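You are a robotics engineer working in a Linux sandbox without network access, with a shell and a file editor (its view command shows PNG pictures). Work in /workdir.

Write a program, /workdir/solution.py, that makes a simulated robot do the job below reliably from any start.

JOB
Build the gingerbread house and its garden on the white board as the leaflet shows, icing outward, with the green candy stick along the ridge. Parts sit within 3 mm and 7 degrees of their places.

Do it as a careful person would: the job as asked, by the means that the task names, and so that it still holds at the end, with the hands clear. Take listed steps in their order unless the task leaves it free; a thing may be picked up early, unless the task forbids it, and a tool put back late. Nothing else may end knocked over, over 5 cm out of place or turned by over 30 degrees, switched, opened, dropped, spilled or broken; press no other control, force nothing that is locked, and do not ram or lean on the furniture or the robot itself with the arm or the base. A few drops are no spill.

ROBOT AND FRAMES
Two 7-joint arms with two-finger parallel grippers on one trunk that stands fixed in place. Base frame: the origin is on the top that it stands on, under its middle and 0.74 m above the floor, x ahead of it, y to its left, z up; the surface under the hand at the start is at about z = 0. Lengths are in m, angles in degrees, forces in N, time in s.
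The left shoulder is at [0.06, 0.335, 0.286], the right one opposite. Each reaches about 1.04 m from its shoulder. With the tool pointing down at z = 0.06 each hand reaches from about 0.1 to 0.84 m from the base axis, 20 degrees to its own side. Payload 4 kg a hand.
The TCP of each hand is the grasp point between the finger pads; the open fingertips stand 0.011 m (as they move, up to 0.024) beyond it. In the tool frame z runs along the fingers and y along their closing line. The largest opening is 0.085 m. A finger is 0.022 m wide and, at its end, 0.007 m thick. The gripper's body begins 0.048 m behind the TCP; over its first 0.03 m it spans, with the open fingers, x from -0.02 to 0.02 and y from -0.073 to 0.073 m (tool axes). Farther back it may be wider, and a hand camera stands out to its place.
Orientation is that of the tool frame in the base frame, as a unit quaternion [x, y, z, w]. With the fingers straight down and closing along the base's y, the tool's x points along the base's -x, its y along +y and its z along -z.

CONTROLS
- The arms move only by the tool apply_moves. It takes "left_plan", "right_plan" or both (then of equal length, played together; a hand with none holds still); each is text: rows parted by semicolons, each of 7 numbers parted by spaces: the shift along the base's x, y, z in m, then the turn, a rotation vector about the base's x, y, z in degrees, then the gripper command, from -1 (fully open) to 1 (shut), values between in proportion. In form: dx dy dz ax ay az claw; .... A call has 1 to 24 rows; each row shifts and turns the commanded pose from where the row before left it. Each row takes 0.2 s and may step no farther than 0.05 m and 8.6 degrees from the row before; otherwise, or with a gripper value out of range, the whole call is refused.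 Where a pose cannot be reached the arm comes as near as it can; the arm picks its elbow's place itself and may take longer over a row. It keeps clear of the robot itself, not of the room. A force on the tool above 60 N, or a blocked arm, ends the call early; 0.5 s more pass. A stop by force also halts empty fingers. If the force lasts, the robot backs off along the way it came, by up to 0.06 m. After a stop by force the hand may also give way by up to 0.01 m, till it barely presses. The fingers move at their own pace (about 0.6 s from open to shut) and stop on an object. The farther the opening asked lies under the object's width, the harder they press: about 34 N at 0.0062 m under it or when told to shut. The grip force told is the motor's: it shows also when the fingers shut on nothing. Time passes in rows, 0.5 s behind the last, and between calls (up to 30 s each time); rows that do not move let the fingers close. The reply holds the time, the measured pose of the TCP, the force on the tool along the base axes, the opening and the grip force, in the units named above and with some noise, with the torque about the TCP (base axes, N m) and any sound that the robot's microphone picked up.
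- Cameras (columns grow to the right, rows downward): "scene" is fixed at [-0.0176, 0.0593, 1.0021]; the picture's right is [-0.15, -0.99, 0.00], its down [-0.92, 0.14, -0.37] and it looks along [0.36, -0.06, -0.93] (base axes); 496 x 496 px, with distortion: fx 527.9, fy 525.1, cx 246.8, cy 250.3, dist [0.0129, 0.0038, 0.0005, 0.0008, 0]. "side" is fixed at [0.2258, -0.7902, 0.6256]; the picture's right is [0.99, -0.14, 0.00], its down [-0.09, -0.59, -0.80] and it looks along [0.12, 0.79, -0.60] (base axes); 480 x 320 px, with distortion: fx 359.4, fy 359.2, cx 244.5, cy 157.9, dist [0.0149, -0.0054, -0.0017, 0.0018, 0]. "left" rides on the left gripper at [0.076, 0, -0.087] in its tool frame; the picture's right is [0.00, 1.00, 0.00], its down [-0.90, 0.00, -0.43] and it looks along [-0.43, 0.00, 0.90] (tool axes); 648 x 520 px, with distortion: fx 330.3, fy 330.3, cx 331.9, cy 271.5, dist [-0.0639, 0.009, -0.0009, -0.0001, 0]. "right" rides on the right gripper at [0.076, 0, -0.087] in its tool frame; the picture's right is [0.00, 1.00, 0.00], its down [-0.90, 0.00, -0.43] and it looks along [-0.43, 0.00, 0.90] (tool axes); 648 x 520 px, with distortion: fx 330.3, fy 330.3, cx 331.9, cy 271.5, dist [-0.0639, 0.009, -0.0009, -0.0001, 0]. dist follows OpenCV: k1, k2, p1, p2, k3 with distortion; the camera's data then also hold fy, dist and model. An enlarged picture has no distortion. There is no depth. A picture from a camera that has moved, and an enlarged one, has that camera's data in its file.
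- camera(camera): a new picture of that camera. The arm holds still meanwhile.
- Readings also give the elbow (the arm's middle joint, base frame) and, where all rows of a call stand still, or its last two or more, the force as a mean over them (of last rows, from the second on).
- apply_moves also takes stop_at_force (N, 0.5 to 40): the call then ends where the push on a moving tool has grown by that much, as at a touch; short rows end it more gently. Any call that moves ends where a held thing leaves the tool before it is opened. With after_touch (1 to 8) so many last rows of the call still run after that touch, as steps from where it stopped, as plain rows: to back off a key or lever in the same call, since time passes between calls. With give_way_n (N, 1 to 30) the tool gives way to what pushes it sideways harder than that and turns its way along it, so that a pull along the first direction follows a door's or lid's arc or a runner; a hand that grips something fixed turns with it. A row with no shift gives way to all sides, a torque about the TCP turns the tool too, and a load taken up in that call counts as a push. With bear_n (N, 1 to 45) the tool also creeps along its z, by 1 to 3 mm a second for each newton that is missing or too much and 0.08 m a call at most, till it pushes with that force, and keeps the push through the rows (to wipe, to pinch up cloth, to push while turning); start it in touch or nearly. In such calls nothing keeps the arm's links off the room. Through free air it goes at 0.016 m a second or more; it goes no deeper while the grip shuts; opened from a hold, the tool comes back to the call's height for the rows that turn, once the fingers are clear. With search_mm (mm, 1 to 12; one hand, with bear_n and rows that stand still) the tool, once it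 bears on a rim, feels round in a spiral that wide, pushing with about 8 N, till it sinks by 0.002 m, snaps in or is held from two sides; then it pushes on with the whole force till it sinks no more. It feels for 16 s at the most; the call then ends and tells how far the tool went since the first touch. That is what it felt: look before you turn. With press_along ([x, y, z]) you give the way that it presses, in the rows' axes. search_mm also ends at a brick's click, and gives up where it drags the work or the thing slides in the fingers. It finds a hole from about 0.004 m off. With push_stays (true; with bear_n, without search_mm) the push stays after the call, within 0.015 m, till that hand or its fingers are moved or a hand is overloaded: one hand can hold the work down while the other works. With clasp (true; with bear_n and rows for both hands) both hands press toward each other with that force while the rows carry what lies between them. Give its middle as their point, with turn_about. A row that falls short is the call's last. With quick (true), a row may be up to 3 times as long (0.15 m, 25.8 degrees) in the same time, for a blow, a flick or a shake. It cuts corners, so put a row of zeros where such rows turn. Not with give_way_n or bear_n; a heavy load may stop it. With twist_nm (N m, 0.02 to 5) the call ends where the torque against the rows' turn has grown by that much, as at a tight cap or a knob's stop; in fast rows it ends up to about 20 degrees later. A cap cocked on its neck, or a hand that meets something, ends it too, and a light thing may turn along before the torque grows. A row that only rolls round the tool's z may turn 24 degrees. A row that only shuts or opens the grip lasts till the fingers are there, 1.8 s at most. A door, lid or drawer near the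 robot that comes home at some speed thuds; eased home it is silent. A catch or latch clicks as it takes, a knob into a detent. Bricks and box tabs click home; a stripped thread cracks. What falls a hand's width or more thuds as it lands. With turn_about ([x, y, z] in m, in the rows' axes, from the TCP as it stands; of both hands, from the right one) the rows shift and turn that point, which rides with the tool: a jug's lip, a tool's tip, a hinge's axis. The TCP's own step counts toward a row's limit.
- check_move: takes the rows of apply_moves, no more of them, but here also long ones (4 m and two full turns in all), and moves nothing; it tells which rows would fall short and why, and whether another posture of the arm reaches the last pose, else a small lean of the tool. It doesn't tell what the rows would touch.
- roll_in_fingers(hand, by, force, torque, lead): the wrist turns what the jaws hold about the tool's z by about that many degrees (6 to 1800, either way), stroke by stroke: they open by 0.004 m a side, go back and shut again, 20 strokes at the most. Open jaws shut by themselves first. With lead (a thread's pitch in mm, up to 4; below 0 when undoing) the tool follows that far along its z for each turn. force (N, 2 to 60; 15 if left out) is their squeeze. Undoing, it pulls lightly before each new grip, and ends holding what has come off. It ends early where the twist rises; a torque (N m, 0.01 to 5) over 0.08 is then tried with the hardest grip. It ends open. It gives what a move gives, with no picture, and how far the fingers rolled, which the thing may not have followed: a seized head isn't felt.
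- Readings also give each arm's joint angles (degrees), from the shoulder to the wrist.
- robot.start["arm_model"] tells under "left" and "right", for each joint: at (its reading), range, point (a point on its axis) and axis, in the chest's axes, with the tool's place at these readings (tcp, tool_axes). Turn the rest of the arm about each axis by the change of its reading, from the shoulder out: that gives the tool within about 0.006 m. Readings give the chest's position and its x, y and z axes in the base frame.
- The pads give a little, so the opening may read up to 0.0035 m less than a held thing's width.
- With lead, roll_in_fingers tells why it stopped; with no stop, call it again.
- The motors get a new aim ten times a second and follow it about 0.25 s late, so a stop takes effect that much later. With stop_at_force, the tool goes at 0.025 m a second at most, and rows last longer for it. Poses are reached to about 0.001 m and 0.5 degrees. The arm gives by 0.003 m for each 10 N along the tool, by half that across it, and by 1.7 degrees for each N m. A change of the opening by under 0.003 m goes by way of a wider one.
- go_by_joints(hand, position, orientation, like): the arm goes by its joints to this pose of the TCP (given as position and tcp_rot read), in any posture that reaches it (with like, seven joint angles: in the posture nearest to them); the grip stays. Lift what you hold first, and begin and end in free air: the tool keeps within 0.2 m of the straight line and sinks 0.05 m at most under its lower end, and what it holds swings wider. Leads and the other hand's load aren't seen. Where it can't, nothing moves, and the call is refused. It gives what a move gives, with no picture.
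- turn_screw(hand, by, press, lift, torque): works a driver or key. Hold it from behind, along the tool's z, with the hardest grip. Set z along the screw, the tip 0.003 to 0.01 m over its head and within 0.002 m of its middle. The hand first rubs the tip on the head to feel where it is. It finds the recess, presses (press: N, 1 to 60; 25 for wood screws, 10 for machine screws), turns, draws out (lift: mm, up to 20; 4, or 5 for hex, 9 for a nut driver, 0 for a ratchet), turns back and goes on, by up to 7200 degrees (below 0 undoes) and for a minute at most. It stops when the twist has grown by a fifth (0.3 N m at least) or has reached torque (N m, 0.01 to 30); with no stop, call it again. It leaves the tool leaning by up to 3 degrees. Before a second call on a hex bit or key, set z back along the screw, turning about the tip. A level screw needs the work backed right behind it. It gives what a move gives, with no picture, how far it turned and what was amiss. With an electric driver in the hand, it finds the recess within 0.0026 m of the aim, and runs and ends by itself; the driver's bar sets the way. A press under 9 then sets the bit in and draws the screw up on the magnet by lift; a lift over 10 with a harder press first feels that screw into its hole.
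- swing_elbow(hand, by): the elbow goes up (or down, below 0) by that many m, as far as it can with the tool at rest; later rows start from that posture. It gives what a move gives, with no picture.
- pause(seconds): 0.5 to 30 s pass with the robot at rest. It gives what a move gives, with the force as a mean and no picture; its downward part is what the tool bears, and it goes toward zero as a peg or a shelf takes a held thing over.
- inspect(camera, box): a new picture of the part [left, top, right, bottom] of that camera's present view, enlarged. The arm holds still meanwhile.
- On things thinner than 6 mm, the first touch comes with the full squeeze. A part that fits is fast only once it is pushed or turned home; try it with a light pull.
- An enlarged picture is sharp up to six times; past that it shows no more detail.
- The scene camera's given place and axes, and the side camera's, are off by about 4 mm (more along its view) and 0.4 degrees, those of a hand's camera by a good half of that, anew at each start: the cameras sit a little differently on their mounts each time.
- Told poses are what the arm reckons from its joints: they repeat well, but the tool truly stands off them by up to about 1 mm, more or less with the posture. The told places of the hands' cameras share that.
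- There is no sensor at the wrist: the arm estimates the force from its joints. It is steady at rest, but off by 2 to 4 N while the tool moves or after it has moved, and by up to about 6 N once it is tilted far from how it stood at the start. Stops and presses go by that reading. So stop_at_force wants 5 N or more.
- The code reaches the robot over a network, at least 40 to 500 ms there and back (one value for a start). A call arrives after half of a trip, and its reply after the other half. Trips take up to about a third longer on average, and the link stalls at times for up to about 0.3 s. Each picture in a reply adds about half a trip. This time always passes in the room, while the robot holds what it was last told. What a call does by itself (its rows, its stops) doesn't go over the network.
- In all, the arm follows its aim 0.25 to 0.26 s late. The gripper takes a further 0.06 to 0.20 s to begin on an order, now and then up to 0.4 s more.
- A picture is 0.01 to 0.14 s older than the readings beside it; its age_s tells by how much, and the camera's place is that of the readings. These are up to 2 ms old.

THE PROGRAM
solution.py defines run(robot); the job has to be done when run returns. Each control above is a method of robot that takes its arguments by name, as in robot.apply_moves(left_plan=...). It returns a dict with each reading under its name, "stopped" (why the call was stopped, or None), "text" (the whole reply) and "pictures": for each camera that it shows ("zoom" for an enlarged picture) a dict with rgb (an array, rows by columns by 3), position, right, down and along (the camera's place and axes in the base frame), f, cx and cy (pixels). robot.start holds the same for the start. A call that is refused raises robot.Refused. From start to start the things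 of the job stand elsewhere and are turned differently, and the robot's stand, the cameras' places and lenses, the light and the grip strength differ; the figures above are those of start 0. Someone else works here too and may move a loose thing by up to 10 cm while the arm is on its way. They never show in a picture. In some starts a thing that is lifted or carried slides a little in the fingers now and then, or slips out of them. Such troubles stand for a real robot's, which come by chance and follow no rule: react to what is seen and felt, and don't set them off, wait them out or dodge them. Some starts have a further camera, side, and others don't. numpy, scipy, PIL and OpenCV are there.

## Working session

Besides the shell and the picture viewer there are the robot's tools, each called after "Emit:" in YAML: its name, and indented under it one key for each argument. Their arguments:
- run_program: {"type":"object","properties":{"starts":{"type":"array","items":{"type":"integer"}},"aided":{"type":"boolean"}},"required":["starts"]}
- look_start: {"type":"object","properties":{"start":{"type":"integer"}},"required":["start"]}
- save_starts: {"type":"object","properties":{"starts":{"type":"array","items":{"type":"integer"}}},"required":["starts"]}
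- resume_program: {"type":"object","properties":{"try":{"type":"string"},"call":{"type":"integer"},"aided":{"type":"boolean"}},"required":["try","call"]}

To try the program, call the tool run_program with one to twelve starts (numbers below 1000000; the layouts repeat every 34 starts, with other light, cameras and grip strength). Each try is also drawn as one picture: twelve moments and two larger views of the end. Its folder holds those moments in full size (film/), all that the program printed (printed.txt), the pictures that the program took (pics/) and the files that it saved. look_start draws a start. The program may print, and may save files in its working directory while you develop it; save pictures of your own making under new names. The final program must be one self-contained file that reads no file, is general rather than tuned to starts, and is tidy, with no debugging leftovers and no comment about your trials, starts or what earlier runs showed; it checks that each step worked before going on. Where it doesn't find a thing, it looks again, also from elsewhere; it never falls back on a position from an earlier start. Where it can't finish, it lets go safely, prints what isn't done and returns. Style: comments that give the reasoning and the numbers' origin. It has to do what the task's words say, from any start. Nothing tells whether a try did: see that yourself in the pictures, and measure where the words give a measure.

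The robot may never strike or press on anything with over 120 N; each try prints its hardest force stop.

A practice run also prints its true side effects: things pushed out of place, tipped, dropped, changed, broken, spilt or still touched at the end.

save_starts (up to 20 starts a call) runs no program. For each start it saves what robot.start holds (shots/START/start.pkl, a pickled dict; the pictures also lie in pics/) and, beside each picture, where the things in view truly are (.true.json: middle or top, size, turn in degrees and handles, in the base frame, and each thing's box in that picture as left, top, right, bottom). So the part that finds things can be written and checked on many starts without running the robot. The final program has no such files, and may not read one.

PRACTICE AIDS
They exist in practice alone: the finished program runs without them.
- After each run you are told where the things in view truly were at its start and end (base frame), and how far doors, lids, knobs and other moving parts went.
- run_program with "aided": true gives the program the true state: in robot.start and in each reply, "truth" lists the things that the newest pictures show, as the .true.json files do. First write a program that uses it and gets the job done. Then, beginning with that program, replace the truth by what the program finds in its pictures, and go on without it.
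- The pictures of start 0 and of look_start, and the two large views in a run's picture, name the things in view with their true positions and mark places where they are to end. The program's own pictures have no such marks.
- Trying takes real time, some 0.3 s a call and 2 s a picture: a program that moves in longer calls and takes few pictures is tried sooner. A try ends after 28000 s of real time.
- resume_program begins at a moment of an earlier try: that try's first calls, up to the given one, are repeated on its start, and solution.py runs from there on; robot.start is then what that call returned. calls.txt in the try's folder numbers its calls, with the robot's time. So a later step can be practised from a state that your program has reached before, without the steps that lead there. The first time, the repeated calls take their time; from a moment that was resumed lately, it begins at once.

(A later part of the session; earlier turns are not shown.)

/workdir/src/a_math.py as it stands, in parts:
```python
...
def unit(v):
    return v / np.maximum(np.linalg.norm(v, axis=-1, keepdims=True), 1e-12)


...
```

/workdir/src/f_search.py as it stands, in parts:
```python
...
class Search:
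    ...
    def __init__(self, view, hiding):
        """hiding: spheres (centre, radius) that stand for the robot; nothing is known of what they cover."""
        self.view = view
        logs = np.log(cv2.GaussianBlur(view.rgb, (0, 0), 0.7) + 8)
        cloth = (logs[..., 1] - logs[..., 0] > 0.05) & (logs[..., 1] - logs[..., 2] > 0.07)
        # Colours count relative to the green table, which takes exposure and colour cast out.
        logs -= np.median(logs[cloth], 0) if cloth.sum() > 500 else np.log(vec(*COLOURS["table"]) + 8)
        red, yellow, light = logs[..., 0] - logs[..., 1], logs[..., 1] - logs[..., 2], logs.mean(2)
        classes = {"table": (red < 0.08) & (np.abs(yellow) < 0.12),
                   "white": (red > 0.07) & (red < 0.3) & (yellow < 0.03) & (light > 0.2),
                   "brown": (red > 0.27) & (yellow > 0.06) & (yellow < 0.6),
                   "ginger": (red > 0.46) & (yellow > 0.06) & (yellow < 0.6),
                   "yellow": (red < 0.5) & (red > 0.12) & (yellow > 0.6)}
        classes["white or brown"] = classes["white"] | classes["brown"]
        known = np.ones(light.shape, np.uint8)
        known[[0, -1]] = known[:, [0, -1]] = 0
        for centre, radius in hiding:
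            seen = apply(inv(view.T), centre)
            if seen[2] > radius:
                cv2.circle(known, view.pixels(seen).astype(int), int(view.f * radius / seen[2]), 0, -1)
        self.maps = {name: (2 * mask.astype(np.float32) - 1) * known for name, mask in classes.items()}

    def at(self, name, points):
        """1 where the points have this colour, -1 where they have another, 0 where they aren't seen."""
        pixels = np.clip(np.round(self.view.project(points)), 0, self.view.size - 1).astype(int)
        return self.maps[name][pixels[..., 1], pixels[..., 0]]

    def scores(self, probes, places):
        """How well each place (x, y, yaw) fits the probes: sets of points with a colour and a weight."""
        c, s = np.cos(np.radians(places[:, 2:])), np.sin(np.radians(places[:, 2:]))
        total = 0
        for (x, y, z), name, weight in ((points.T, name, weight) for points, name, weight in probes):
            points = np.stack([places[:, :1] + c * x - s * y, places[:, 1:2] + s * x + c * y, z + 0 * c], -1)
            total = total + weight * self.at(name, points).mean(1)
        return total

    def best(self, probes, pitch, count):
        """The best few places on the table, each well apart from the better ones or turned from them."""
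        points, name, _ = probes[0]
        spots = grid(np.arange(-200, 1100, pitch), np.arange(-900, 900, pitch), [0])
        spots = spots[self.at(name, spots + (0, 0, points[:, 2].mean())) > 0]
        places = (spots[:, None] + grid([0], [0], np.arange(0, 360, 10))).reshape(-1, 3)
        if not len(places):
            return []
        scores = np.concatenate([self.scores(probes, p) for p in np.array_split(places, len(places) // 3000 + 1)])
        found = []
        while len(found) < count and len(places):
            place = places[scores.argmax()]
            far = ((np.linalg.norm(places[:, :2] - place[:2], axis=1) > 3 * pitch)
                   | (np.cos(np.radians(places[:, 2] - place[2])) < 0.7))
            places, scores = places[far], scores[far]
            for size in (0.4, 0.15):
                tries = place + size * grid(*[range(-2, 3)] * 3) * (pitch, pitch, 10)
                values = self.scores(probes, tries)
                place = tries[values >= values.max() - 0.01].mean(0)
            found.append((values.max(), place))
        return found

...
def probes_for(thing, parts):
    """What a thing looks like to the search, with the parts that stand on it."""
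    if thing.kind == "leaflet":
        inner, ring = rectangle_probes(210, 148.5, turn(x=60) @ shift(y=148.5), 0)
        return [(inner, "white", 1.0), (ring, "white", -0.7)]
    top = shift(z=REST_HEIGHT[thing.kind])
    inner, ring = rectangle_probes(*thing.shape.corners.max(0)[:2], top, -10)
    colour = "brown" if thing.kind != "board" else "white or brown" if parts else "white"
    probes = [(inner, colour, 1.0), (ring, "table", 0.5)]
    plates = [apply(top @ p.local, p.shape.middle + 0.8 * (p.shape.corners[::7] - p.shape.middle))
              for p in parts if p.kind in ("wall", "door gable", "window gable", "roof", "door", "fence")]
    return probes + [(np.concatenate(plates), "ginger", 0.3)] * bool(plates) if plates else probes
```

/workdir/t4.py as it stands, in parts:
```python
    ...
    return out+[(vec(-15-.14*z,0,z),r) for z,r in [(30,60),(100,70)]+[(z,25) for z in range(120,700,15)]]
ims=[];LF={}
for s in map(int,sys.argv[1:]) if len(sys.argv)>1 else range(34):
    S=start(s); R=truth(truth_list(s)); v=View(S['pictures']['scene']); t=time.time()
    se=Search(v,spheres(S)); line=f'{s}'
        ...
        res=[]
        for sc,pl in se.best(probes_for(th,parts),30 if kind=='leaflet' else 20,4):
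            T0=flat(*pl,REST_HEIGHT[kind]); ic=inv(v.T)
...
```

View /workdir/v/m1.png

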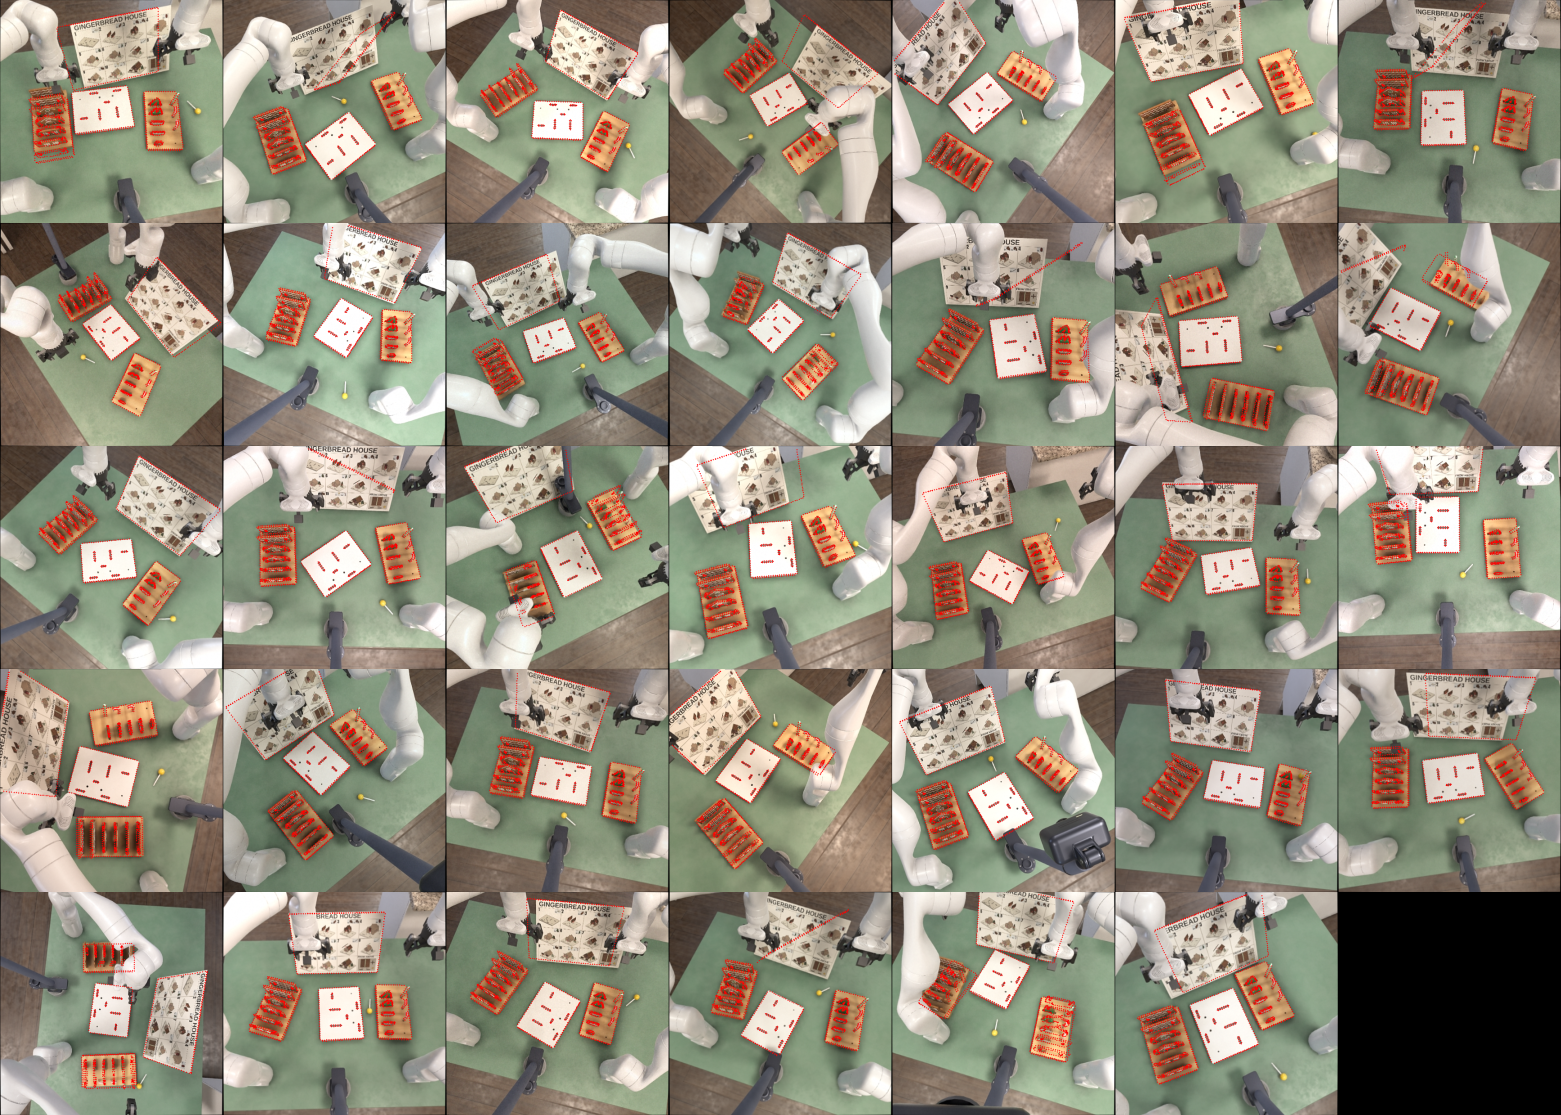

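```bash
cd /workdir && python - <<'E'
p='/workdir/src/f_search.py'; s=open(p).read()
s=s.replace('''        classes["white or brown"] =''','''        # Print, icing and slots leave gaps in a thing's colour; close those of up to 20 mm.
        gap = cv2.getStructuringElement(cv2.MORPH_ELLIPSE, (int(10 * view.f / view.T[2, 3]) * 2 + 1,) * 2)
        for name in ("white", "brown", "ginger"):
            closed = cv2.morphologyEx(classes[name].astype(np.uint8), cv2.MORPH_CLOSE, gap) > 0
            classes[name] = closed & ~classes["table"]
        classes["white or brown"] =''')
s=s.replace('''    def best(self, probes, pitch, count):''','''    def best(self, probes, pitch, count, allowed=None):''')
s=s.replace('''        if not len(places):
            return []
''','''        places = places if allowed is None else places[allowed(places)]
        if not len(places):
            return []
''')
s=s.replace('''(np.concatenate(plates), "ginger", 0.3)] * bool(plates) if plates else probes''','''(np.concatenate(plates), "ginger", 0.6)] if plates else probes''')
s=s.replace('''        return [(inner, "white", 1.0), (ring, "white", -0.7)]''','''        return [(inner, "white", 1.0), (ring, "white", -0.7), (ring[ring[:, 2] < 0], "table", 0.2)]''')
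open(p,'w').write(s)
p='/workdir/t4.py'; s=open(p).read()
s=s.replace("30 if kind=='leaflet' else 20,4):","30 if kind=='leaflet' else 20,4,facing if kind=='leaflet' else None):")
s=s.replace("ims=[];LF={}","""ims=[];LF={}
def facing(P):
    a=np.radians(P[:,2]); n=np.c_[.866*np.sin(a),-.866*np.cos(a),.5+0*a]; return (unit(v.T[:3,3]-P*(1,1,0))*n).sum(1)>0.45""")
open(p,'w').write(s)
E
python t4.py | awk '{print $1,$3,$4,$5,$6,"|",$8,$9,$10,$11,"|",$13,$14,$15,$16,"|",$18,$19,$20}' | awk '$0~/e[0-9][0-9][0-9]|e[2-9][0-9]\/|\/1[0-9][0-9]/'
```

```text
13 1.36 0.95 (+0.65) e14/0.4 | 1.90 0.61 (+0.15) e11/0.2 | 0.61 0.35 (+0.38) e62/0.6 | 0.73 0.41 (+0.39)
16 1.00 1.00 (+1.28) e13/0.0 | 1.00 0.39 (+0.04) e549/5.8 | 1.01 0.49 (+0.74) e534/174.0 | 1.05 0.46 (+0.62)
28 1.24 0.90 (+0.81) e10/0.0 | 0.93 0.50 (+0.07) e597/0.3 | 1.17 0.46 (+0.19) e587/0.3 | 1.77 0.77 (+0.90)
```

View /workdir/v/m1.png

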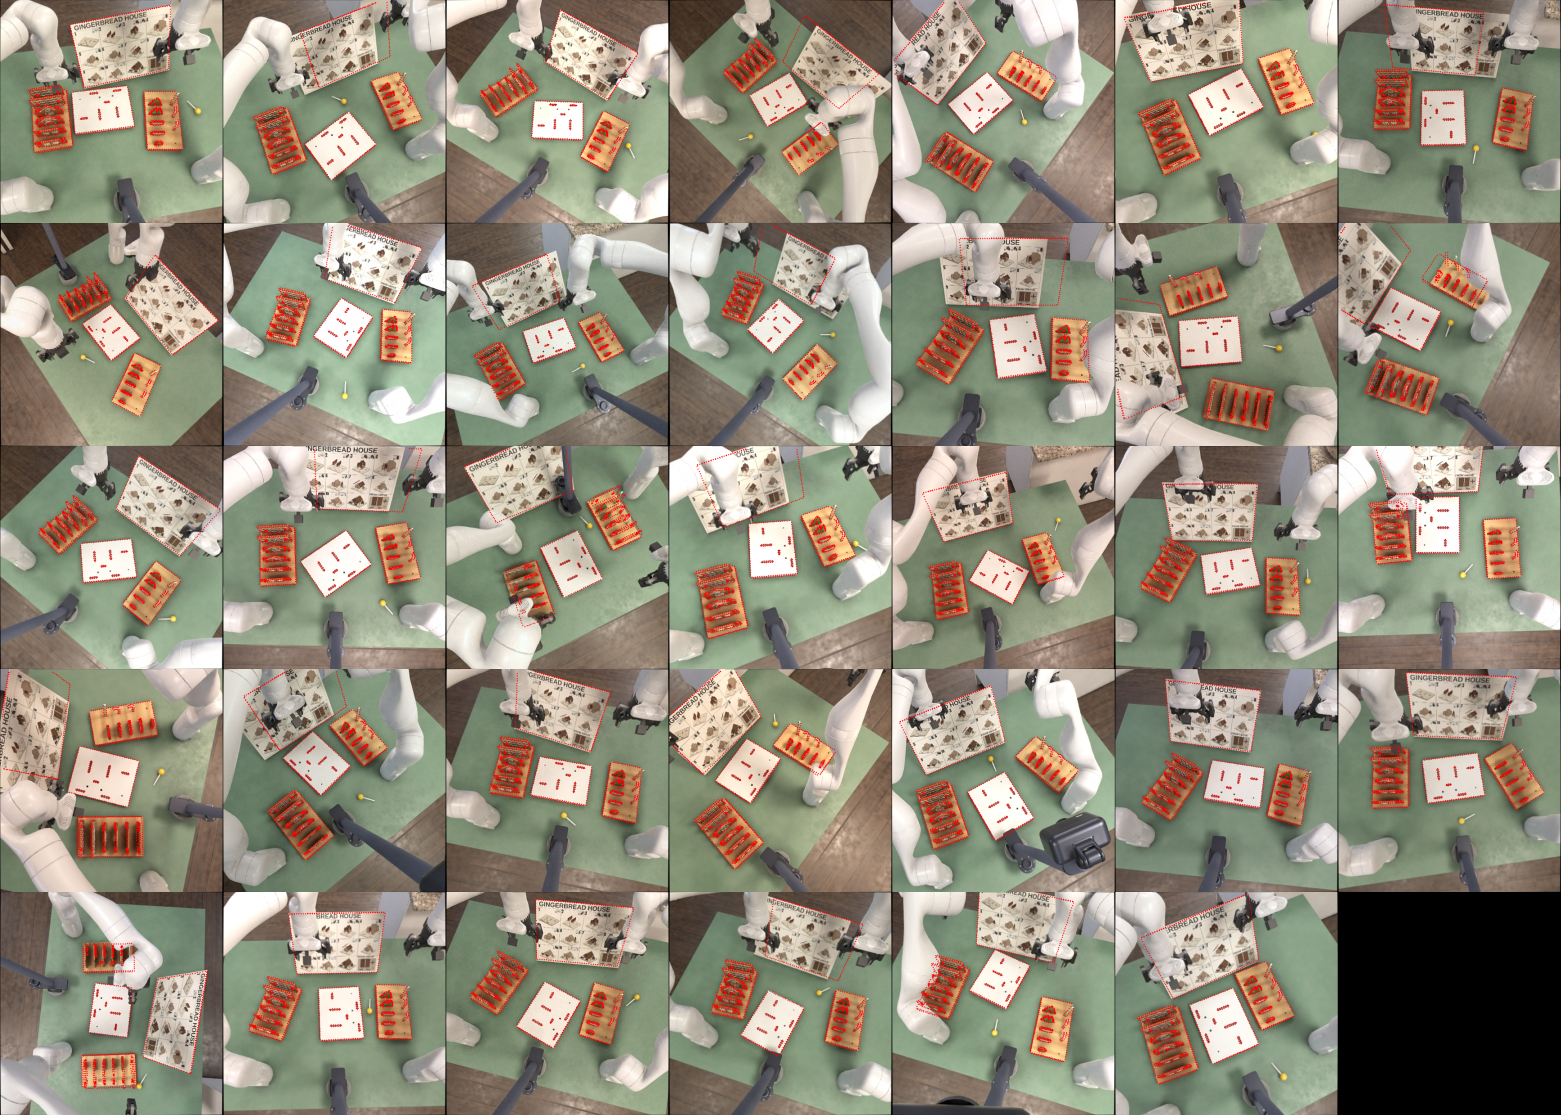

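```bash
cd /workdir && python - <<'E'
p='/workdir/src/f_search.py'; s=open(p).read()
s=s.replace("points[:, 2].mean())) > 0]","points[:, 2].mean())) >= 0]")
open(p,'w').write(s)
E
python t4.py | awk '{print $1,$3,$4,$5,$6,"|",$8,$9,$10,$11,"|",$13,$14,$15,$16,"|",$18,$19,$20,$21}' | awk '$0~/e[0-9][0-9][0-9]|e[2-9][0-9]\/|\/1[0-9][0-9]/'
python - <<'E'
import cv2
im=cv2.imread('/workdir/v/m1.png'); cv2.imwrite('/workdir/v/m1.png',cv2.resize(im,None,fx=.8,fy=.8,interpolation=cv2.INTER_AREA))
E
```

```text
13 1.36 0.95 (+0.65) e14/0.4 | 1.90 0.61 (+0.15) e11/0.2 | 0.43 0.40 (+0.05) e30/0.7 | 0.49 0.33 (+0.35) 3.6s
16 1.00 1.00 (+1.28) e13/0.0 | 1.00 0.39 (+0.04) e549/5.8 | 1.01 0.49 (+0.55) e534/174.0 | 1.05 0.46 (+0.62) 2.9s
28 1.24 0.90 (+0.81) e10/0.0 | 0.93 0.50 (+0.07) e597/0.3 | 1.17 0.46 (+0.19) e587/0.3 | 1.77 0.77 (+0.90) 3.1s
```

View /workdir/v/m1.png

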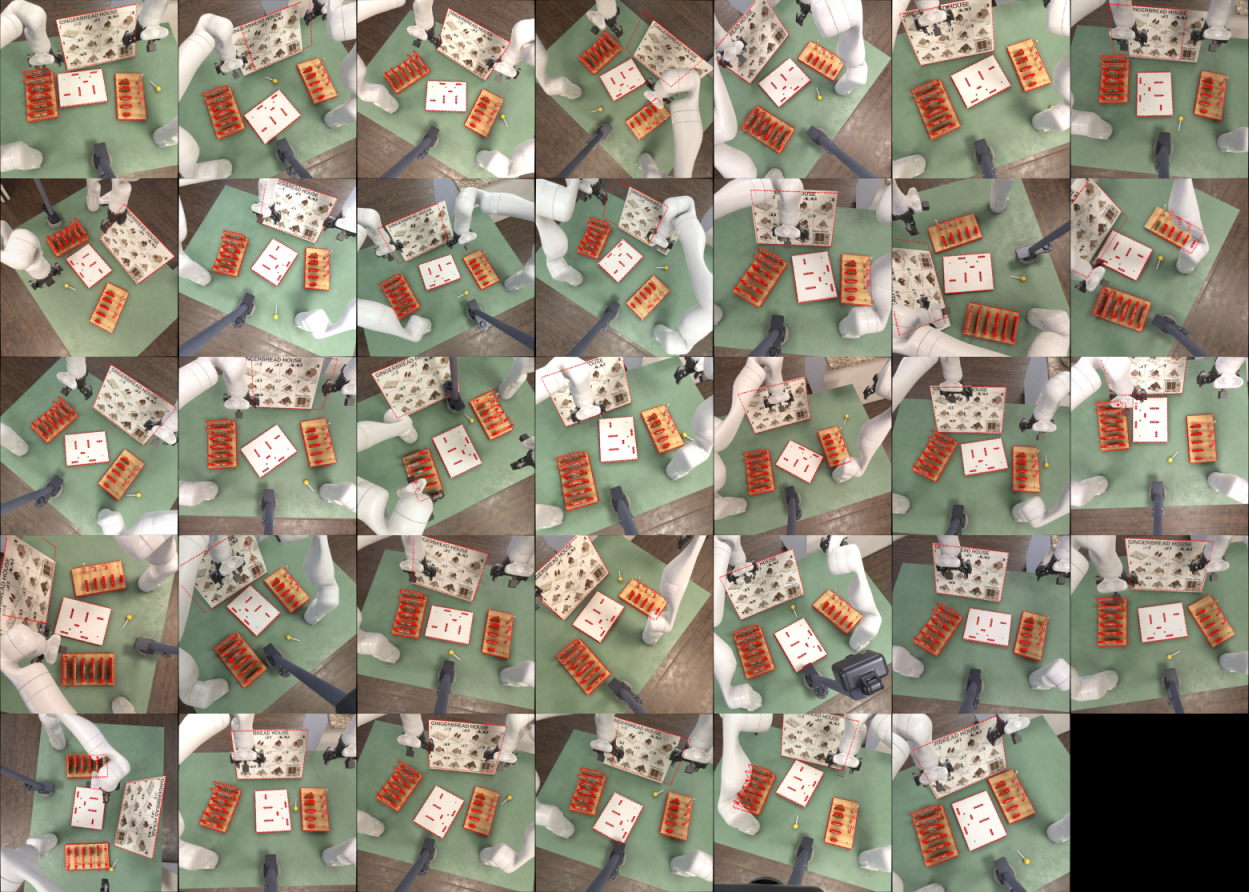

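```bash
cd /workdir && python - <<'E'
p='/workdir/src/f_search.py'; s=open(p).read()
s=s.replace("""            total = total + weight * self.at(name, points).mean(1)
""","""            # A point that contradicts tells more than one that agrees; else a half hidden thing slides into view.
            agrees = self.at(name, points)
            total = total + weight * np.minimum(agrees, 3 * agrees).mean(1)
""")
s=s.replace('''(ring, "white", -0.7), (ring[ring[:, 2] < 0], "table", 0.2)]''','''(ring, "not white", 0.3), (ring[ring[:, 2] < 0], "table", 0.1)]''')
s=s.replace('''        classes["white or brown"] = classes["white"] | classes["brown"]''','''        classes["white or brown"], classes["not white"] = classes["white"] | classes["brown"], ~classes["white"]''')
s=s.replace('''(ring, "table", 0.5)]''','''(ring, "table", 0.3)]''')
open(p,'w').write(s)
E
python t4.py | awk '{print $1,$3,$4,$5,$6,"|",$8,$9,$10,$11,"|",$13,$14,$15,$16,"|",$18,$19,$20,$21}' | awk '$0~/e[0-9][0-9][0-9]|e[2-9][0-9]\/|\/1[0-9][0-9]/'
python - <<'E'
import cv2
im=cv2.imread('/workdir/v/m1.png'); cv2.imwrite('/workdir/v/m1.png',cv2.resize(im,None,fx=.8,fy=.8,interpolation=cv2.INTER_AREA))
E
```

```text
2 1.30 1.00 (+0.70) e12/0.1 | 1.28 0.62 (+0.44) e11/179.9 | 0.99 0.77 (+2.26) e11/0.2 | 0.56 0.40 (+0.92) 2.5s
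3 1.26 0.99 (+0.69) e7/0.2 | 1.40 0.64 (+0.32) e10/0.2 | 0.37 0.32 (+0.50) e65/179.4 | 0.08 0.77 (+0.87) 2.6s
4 0.47 1.00 (+1.24) e3/0.4 | 1.75 0.64 (+0.26) e2/0.0 | 0.33 0.29 (+0.01) e138/0.6 | 0.18 0.55 (+0.01) 3.1s
5 1.30 1.00 (+0.63) e5/0.2 | 1.63 0.63 (+0.14) e6/0.0 | 0.56 0.23 (+0.93) e87/90.1 | 0.86 0.43 (+1.08) 3.2s
6 1.30 0.99 (+0.73) e6/0.2 | 1.59 0.75 (+0.30) e7/0.3 | 0.09 0.00 (+0.00) e306/175.6 | 0.09 0.29 (+0.06) 2.5s
7 1.30 1.00 (+0.63) e5/0.2 | 1.30 0.69 (+0.28) e4/0.4 | 0.08 0.08 (+0.04) e741/163.2 | 1.03 0.66 (+2.20) 2.4s
8 1.30 1.00 (+0.65) e8/0.5 | 1.59 0.71 (+0.55) e9/0.7 | 0.10 0.14 (+0.03) e317/108.4 | 0.19 0.22 (+0.21) 2.6s
9 1.30 1.00 (+0.76) e5/0.3 | 1.06 0.70 (+0.31) e5/0.8 | 0.08 0.00 (+0.00) e880/154.5 | 0.58 0.44 (+1.08) 2.4s
10 1.30 1.00 (+0.62) e8/0.4 | 1.26 0.61 (+0.37) e9/0.3 | 0.08 0.03 (+0.03) e708/55.6 | 0.10 0.43 (+0.37) 2.7s
11 1.30 0.99 (+0.68) e3/0.4 | 1.64 0.66 (+0.26) e6/0.2 | 0.45 0.39 (+0.06) e49/1.0 | 0.10 0.78 (+1.02) 2.9s
12 1.30 1.00 (+0.69) e5/0.3 | 1.61 0.76 (+0.16) e6/0.3 | 0.10 0.14 (+0.02) e743/67.2 | 0.11 0.45 (+0.32) 3.0s
14 1.30 1.00 (+0.70) e12/0.3 | 1.43 0.68 (+0.35) e13/0.8 | 0.09 0.00 (+0.00) e403/149.6 | 0.90 0.67 (+1.23) 2.4s
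15 1.30 1.00 (+0.68) e11/0.1 | 1.54 0.68 (+0.26) e11/0.3 | 0.08 0.00 (+0.00) e366/74.6 | 0.56 0.45 (+0.10) 2.7s
16 0.47 1.00 (+1.28) e13/0.0 | 0.08 0.03 (+0.02) e384/135.8 | 1.25 0.72 (+2.60) e13/0.3 | 0.68 0.46 (+0.59) 2.7s
18 1.26 1.00 (+0.64) e6/0.3 | 1.59 0.65 (+0.34) e6/0.2 | 0.41 0.27 (+0.24) e111/0.4 | 0.14 0.36 (+0.06) 2.5s
22 1.30 0.96 (+0.65) e9/0.1 | 1.64 0.64 (+0.23) e7/0.3 | 0.08 0.00 (+0.00) e587/136.1 | 0.14 0.16 (+0.07) 2.7s
23 1.30 1.00 (+0.79) e7/0.1 | 1.50 0.72 (+0.41) e7/0.0 | 0.08 0.11 (+0.11) e853/155.4 | 0.44 0.36 (+0.97) 2.4s
24 1.30 0.99 (+0.65) e1/0.5 | 1.58 0.66 (+1.32) e1/0.2 | 0.39 0.45 (+0.77) e46/0.3 | 1.04 0.57 (+1.56) 2.5s
27 1.30 1.00 (+0.68) e7/0.1 | 1.34 0.58 (+0.23) e6/0.0 | 0.09 0.00 (+0.00) e348/145.2 | 0.57 0.39 (+0.11) 2.9s
28 1.07 0.90 (+0.81) e10/0.0 | 0.31 0.23 (+0.05) e33/29.3 | 0.08 0.16 (+0.06) e400/47.5 | 1.20 0.75 (+2.35) 2.7s
29 1.30 1.00 (+0.71) e3/0.0 | 1.19 0.69 (+0.18) e5/0.5 | 0.08 0.63 (+0.58) e904/59.0 | 0.16 0.00 (+0.04) 2.5s
30 1.30 1.00 (+0.61) e11/0.6 | 1.59 0.67 (+0.40) e14/0.7 | 0.09 0.27 (+0.14) e398/123.4 | 0.79 0.55 (+1.19) 2.6s
31 1.23 0.96 (+0.63) e8/0.1 | 1.55 0.70 (+0.62) e9/0.1 | 0.09 0.06 (+0.04) e365/144.7 | 0.39 0.45 (+0.72) 2.4s
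32 1.30 1.00 (+0.69) e9/0.8 | 0.83 0.51 (+0.36) e7/0.6 | 0.09 0.00 (+0.00) e402/175.9 | 0.69 0.51 (+0.99) 2.7s
33 0.28 0.67 (+0.04) e831/3.2 | 1.40 0.65 (+0.10) e11/0.1 | 0.08 0.00 (+0.00) e642/156.4 | 0.56 0.41 (+1.23) 2.6s
```

View /workdir/v/m1.png

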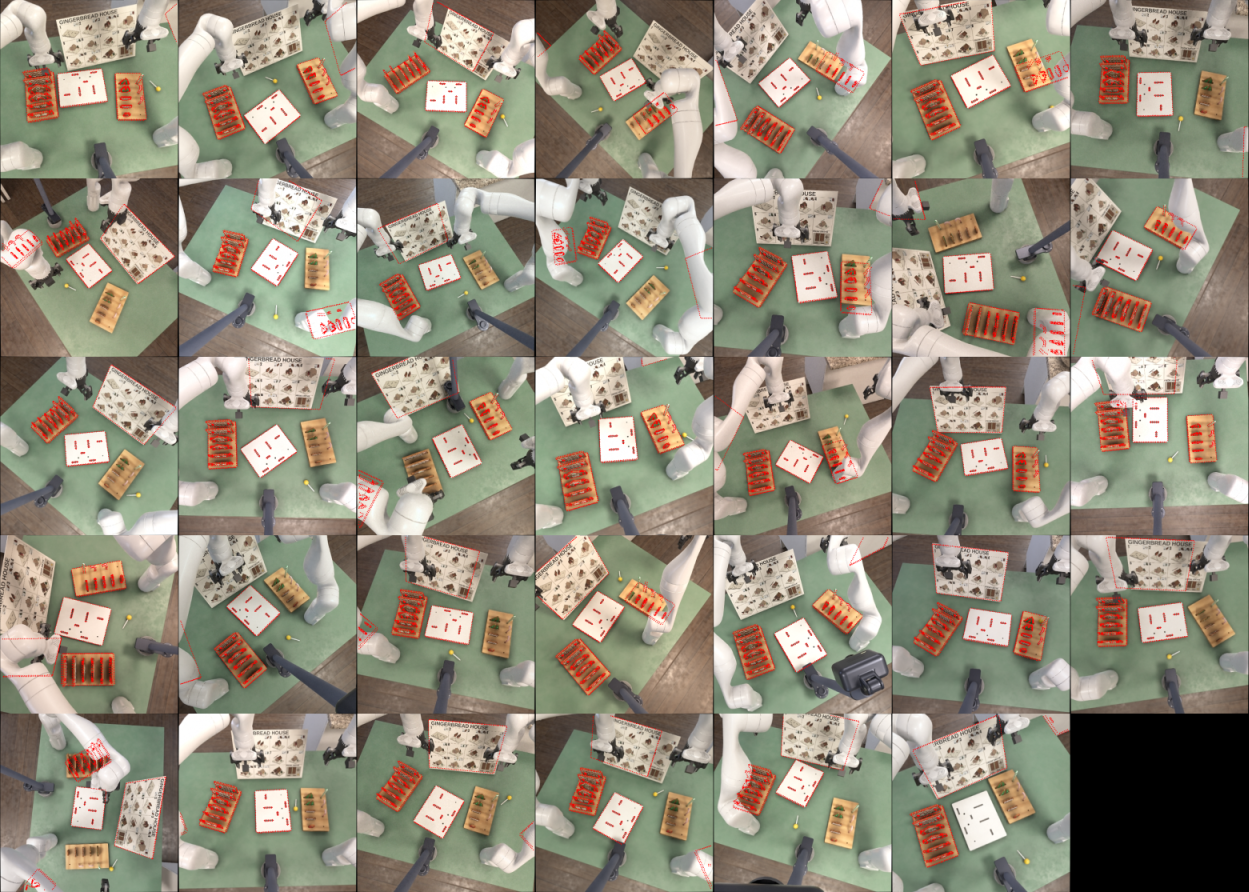

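```bash
cd /workdir && python - <<'E'
p='/workdir/src/f_search.py'; s=open(p).read()
s=s.replace("""            # A point that contradicts tells more than one that agrees; else a half hidden thing slides into view.
            agrees = self.at(name, points)
            total = total + weight * np.minimum(agrees, 3 * agrees).mean(1)
""","""            # Points outside the thing can only count against it; else a half hidden thing slides into view.
            total = total + weight * self.at(name, points).clip(-(weight > 0), 1).mean(1)
""")
s=s.replace('''(ring, "not white", 0.3), (ring[ring[:, 2] < 0], "table", 0.1)]''','''(ring, "white", -0.7)]''')
s=s.replace('''        classes["white or brown"], classes["not white"] = classes["white"] | classes["brown"], ~classes["white"]''','''        classes["white or brown"] = classes["white"] | classes["brown"]''')
s=s.replace('''(ring, "table", 0.3)]''','''(ring, colour, -0.7)]''')
open(p,'w').write(s)
E
python t4.py | awk '{print $1,$3,$4,$5,$6,"|",$8,$9,$10,$11,"|",$13,$14,$15,$16,"|",$18,$19,$20,$21}' | awk '$0~/e[0-9][0-9][0-9]|e[2-9][0-9]\/|\/1[0-9][0-9]/' | head -12
python - <<'E'
import cv2
im=cv2.imread('/workdir/v/m1.png'); cv2.imwrite('/workdir/v/m1.png',cv2.resize(im,None,fx=.8,fy=.8,interpolation=cv2.INTER_AREA))
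E
```

```text
4 1.00 1.00 (+0.70) e3/0.4 | 1.53 0.64 (+0.20) e2/0.0 | 0.44 0.42 (+0.44) e92/0.5 | 0.36 0.44 (+0.17) 2.9s
16 1.00 1.00 (+0.67) e13/0.0 | 0.49 0.39 (+0.04) e549/5.8 | 0.74 0.50 (+0.44) e534/174.0 | 0.63 0.46 (+0.28) 3.3s
28 0.88 0.90 (+0.81) e10/0.0 | 0.56 0.52 (+0.11) e33/1.2 | 1.45 0.92 (+2.00) e10/0.2 | 0.92 0.73 (+0.97) 2.9s
30 0.59 0.33 (+0.10) e520/24.1 | 1.53 0.67 (+0.23) e14/0.7 | 1.38 0.76 (+1.55) e10/0.3 | 0.37 0.55 (+0.15) 3.2s
```

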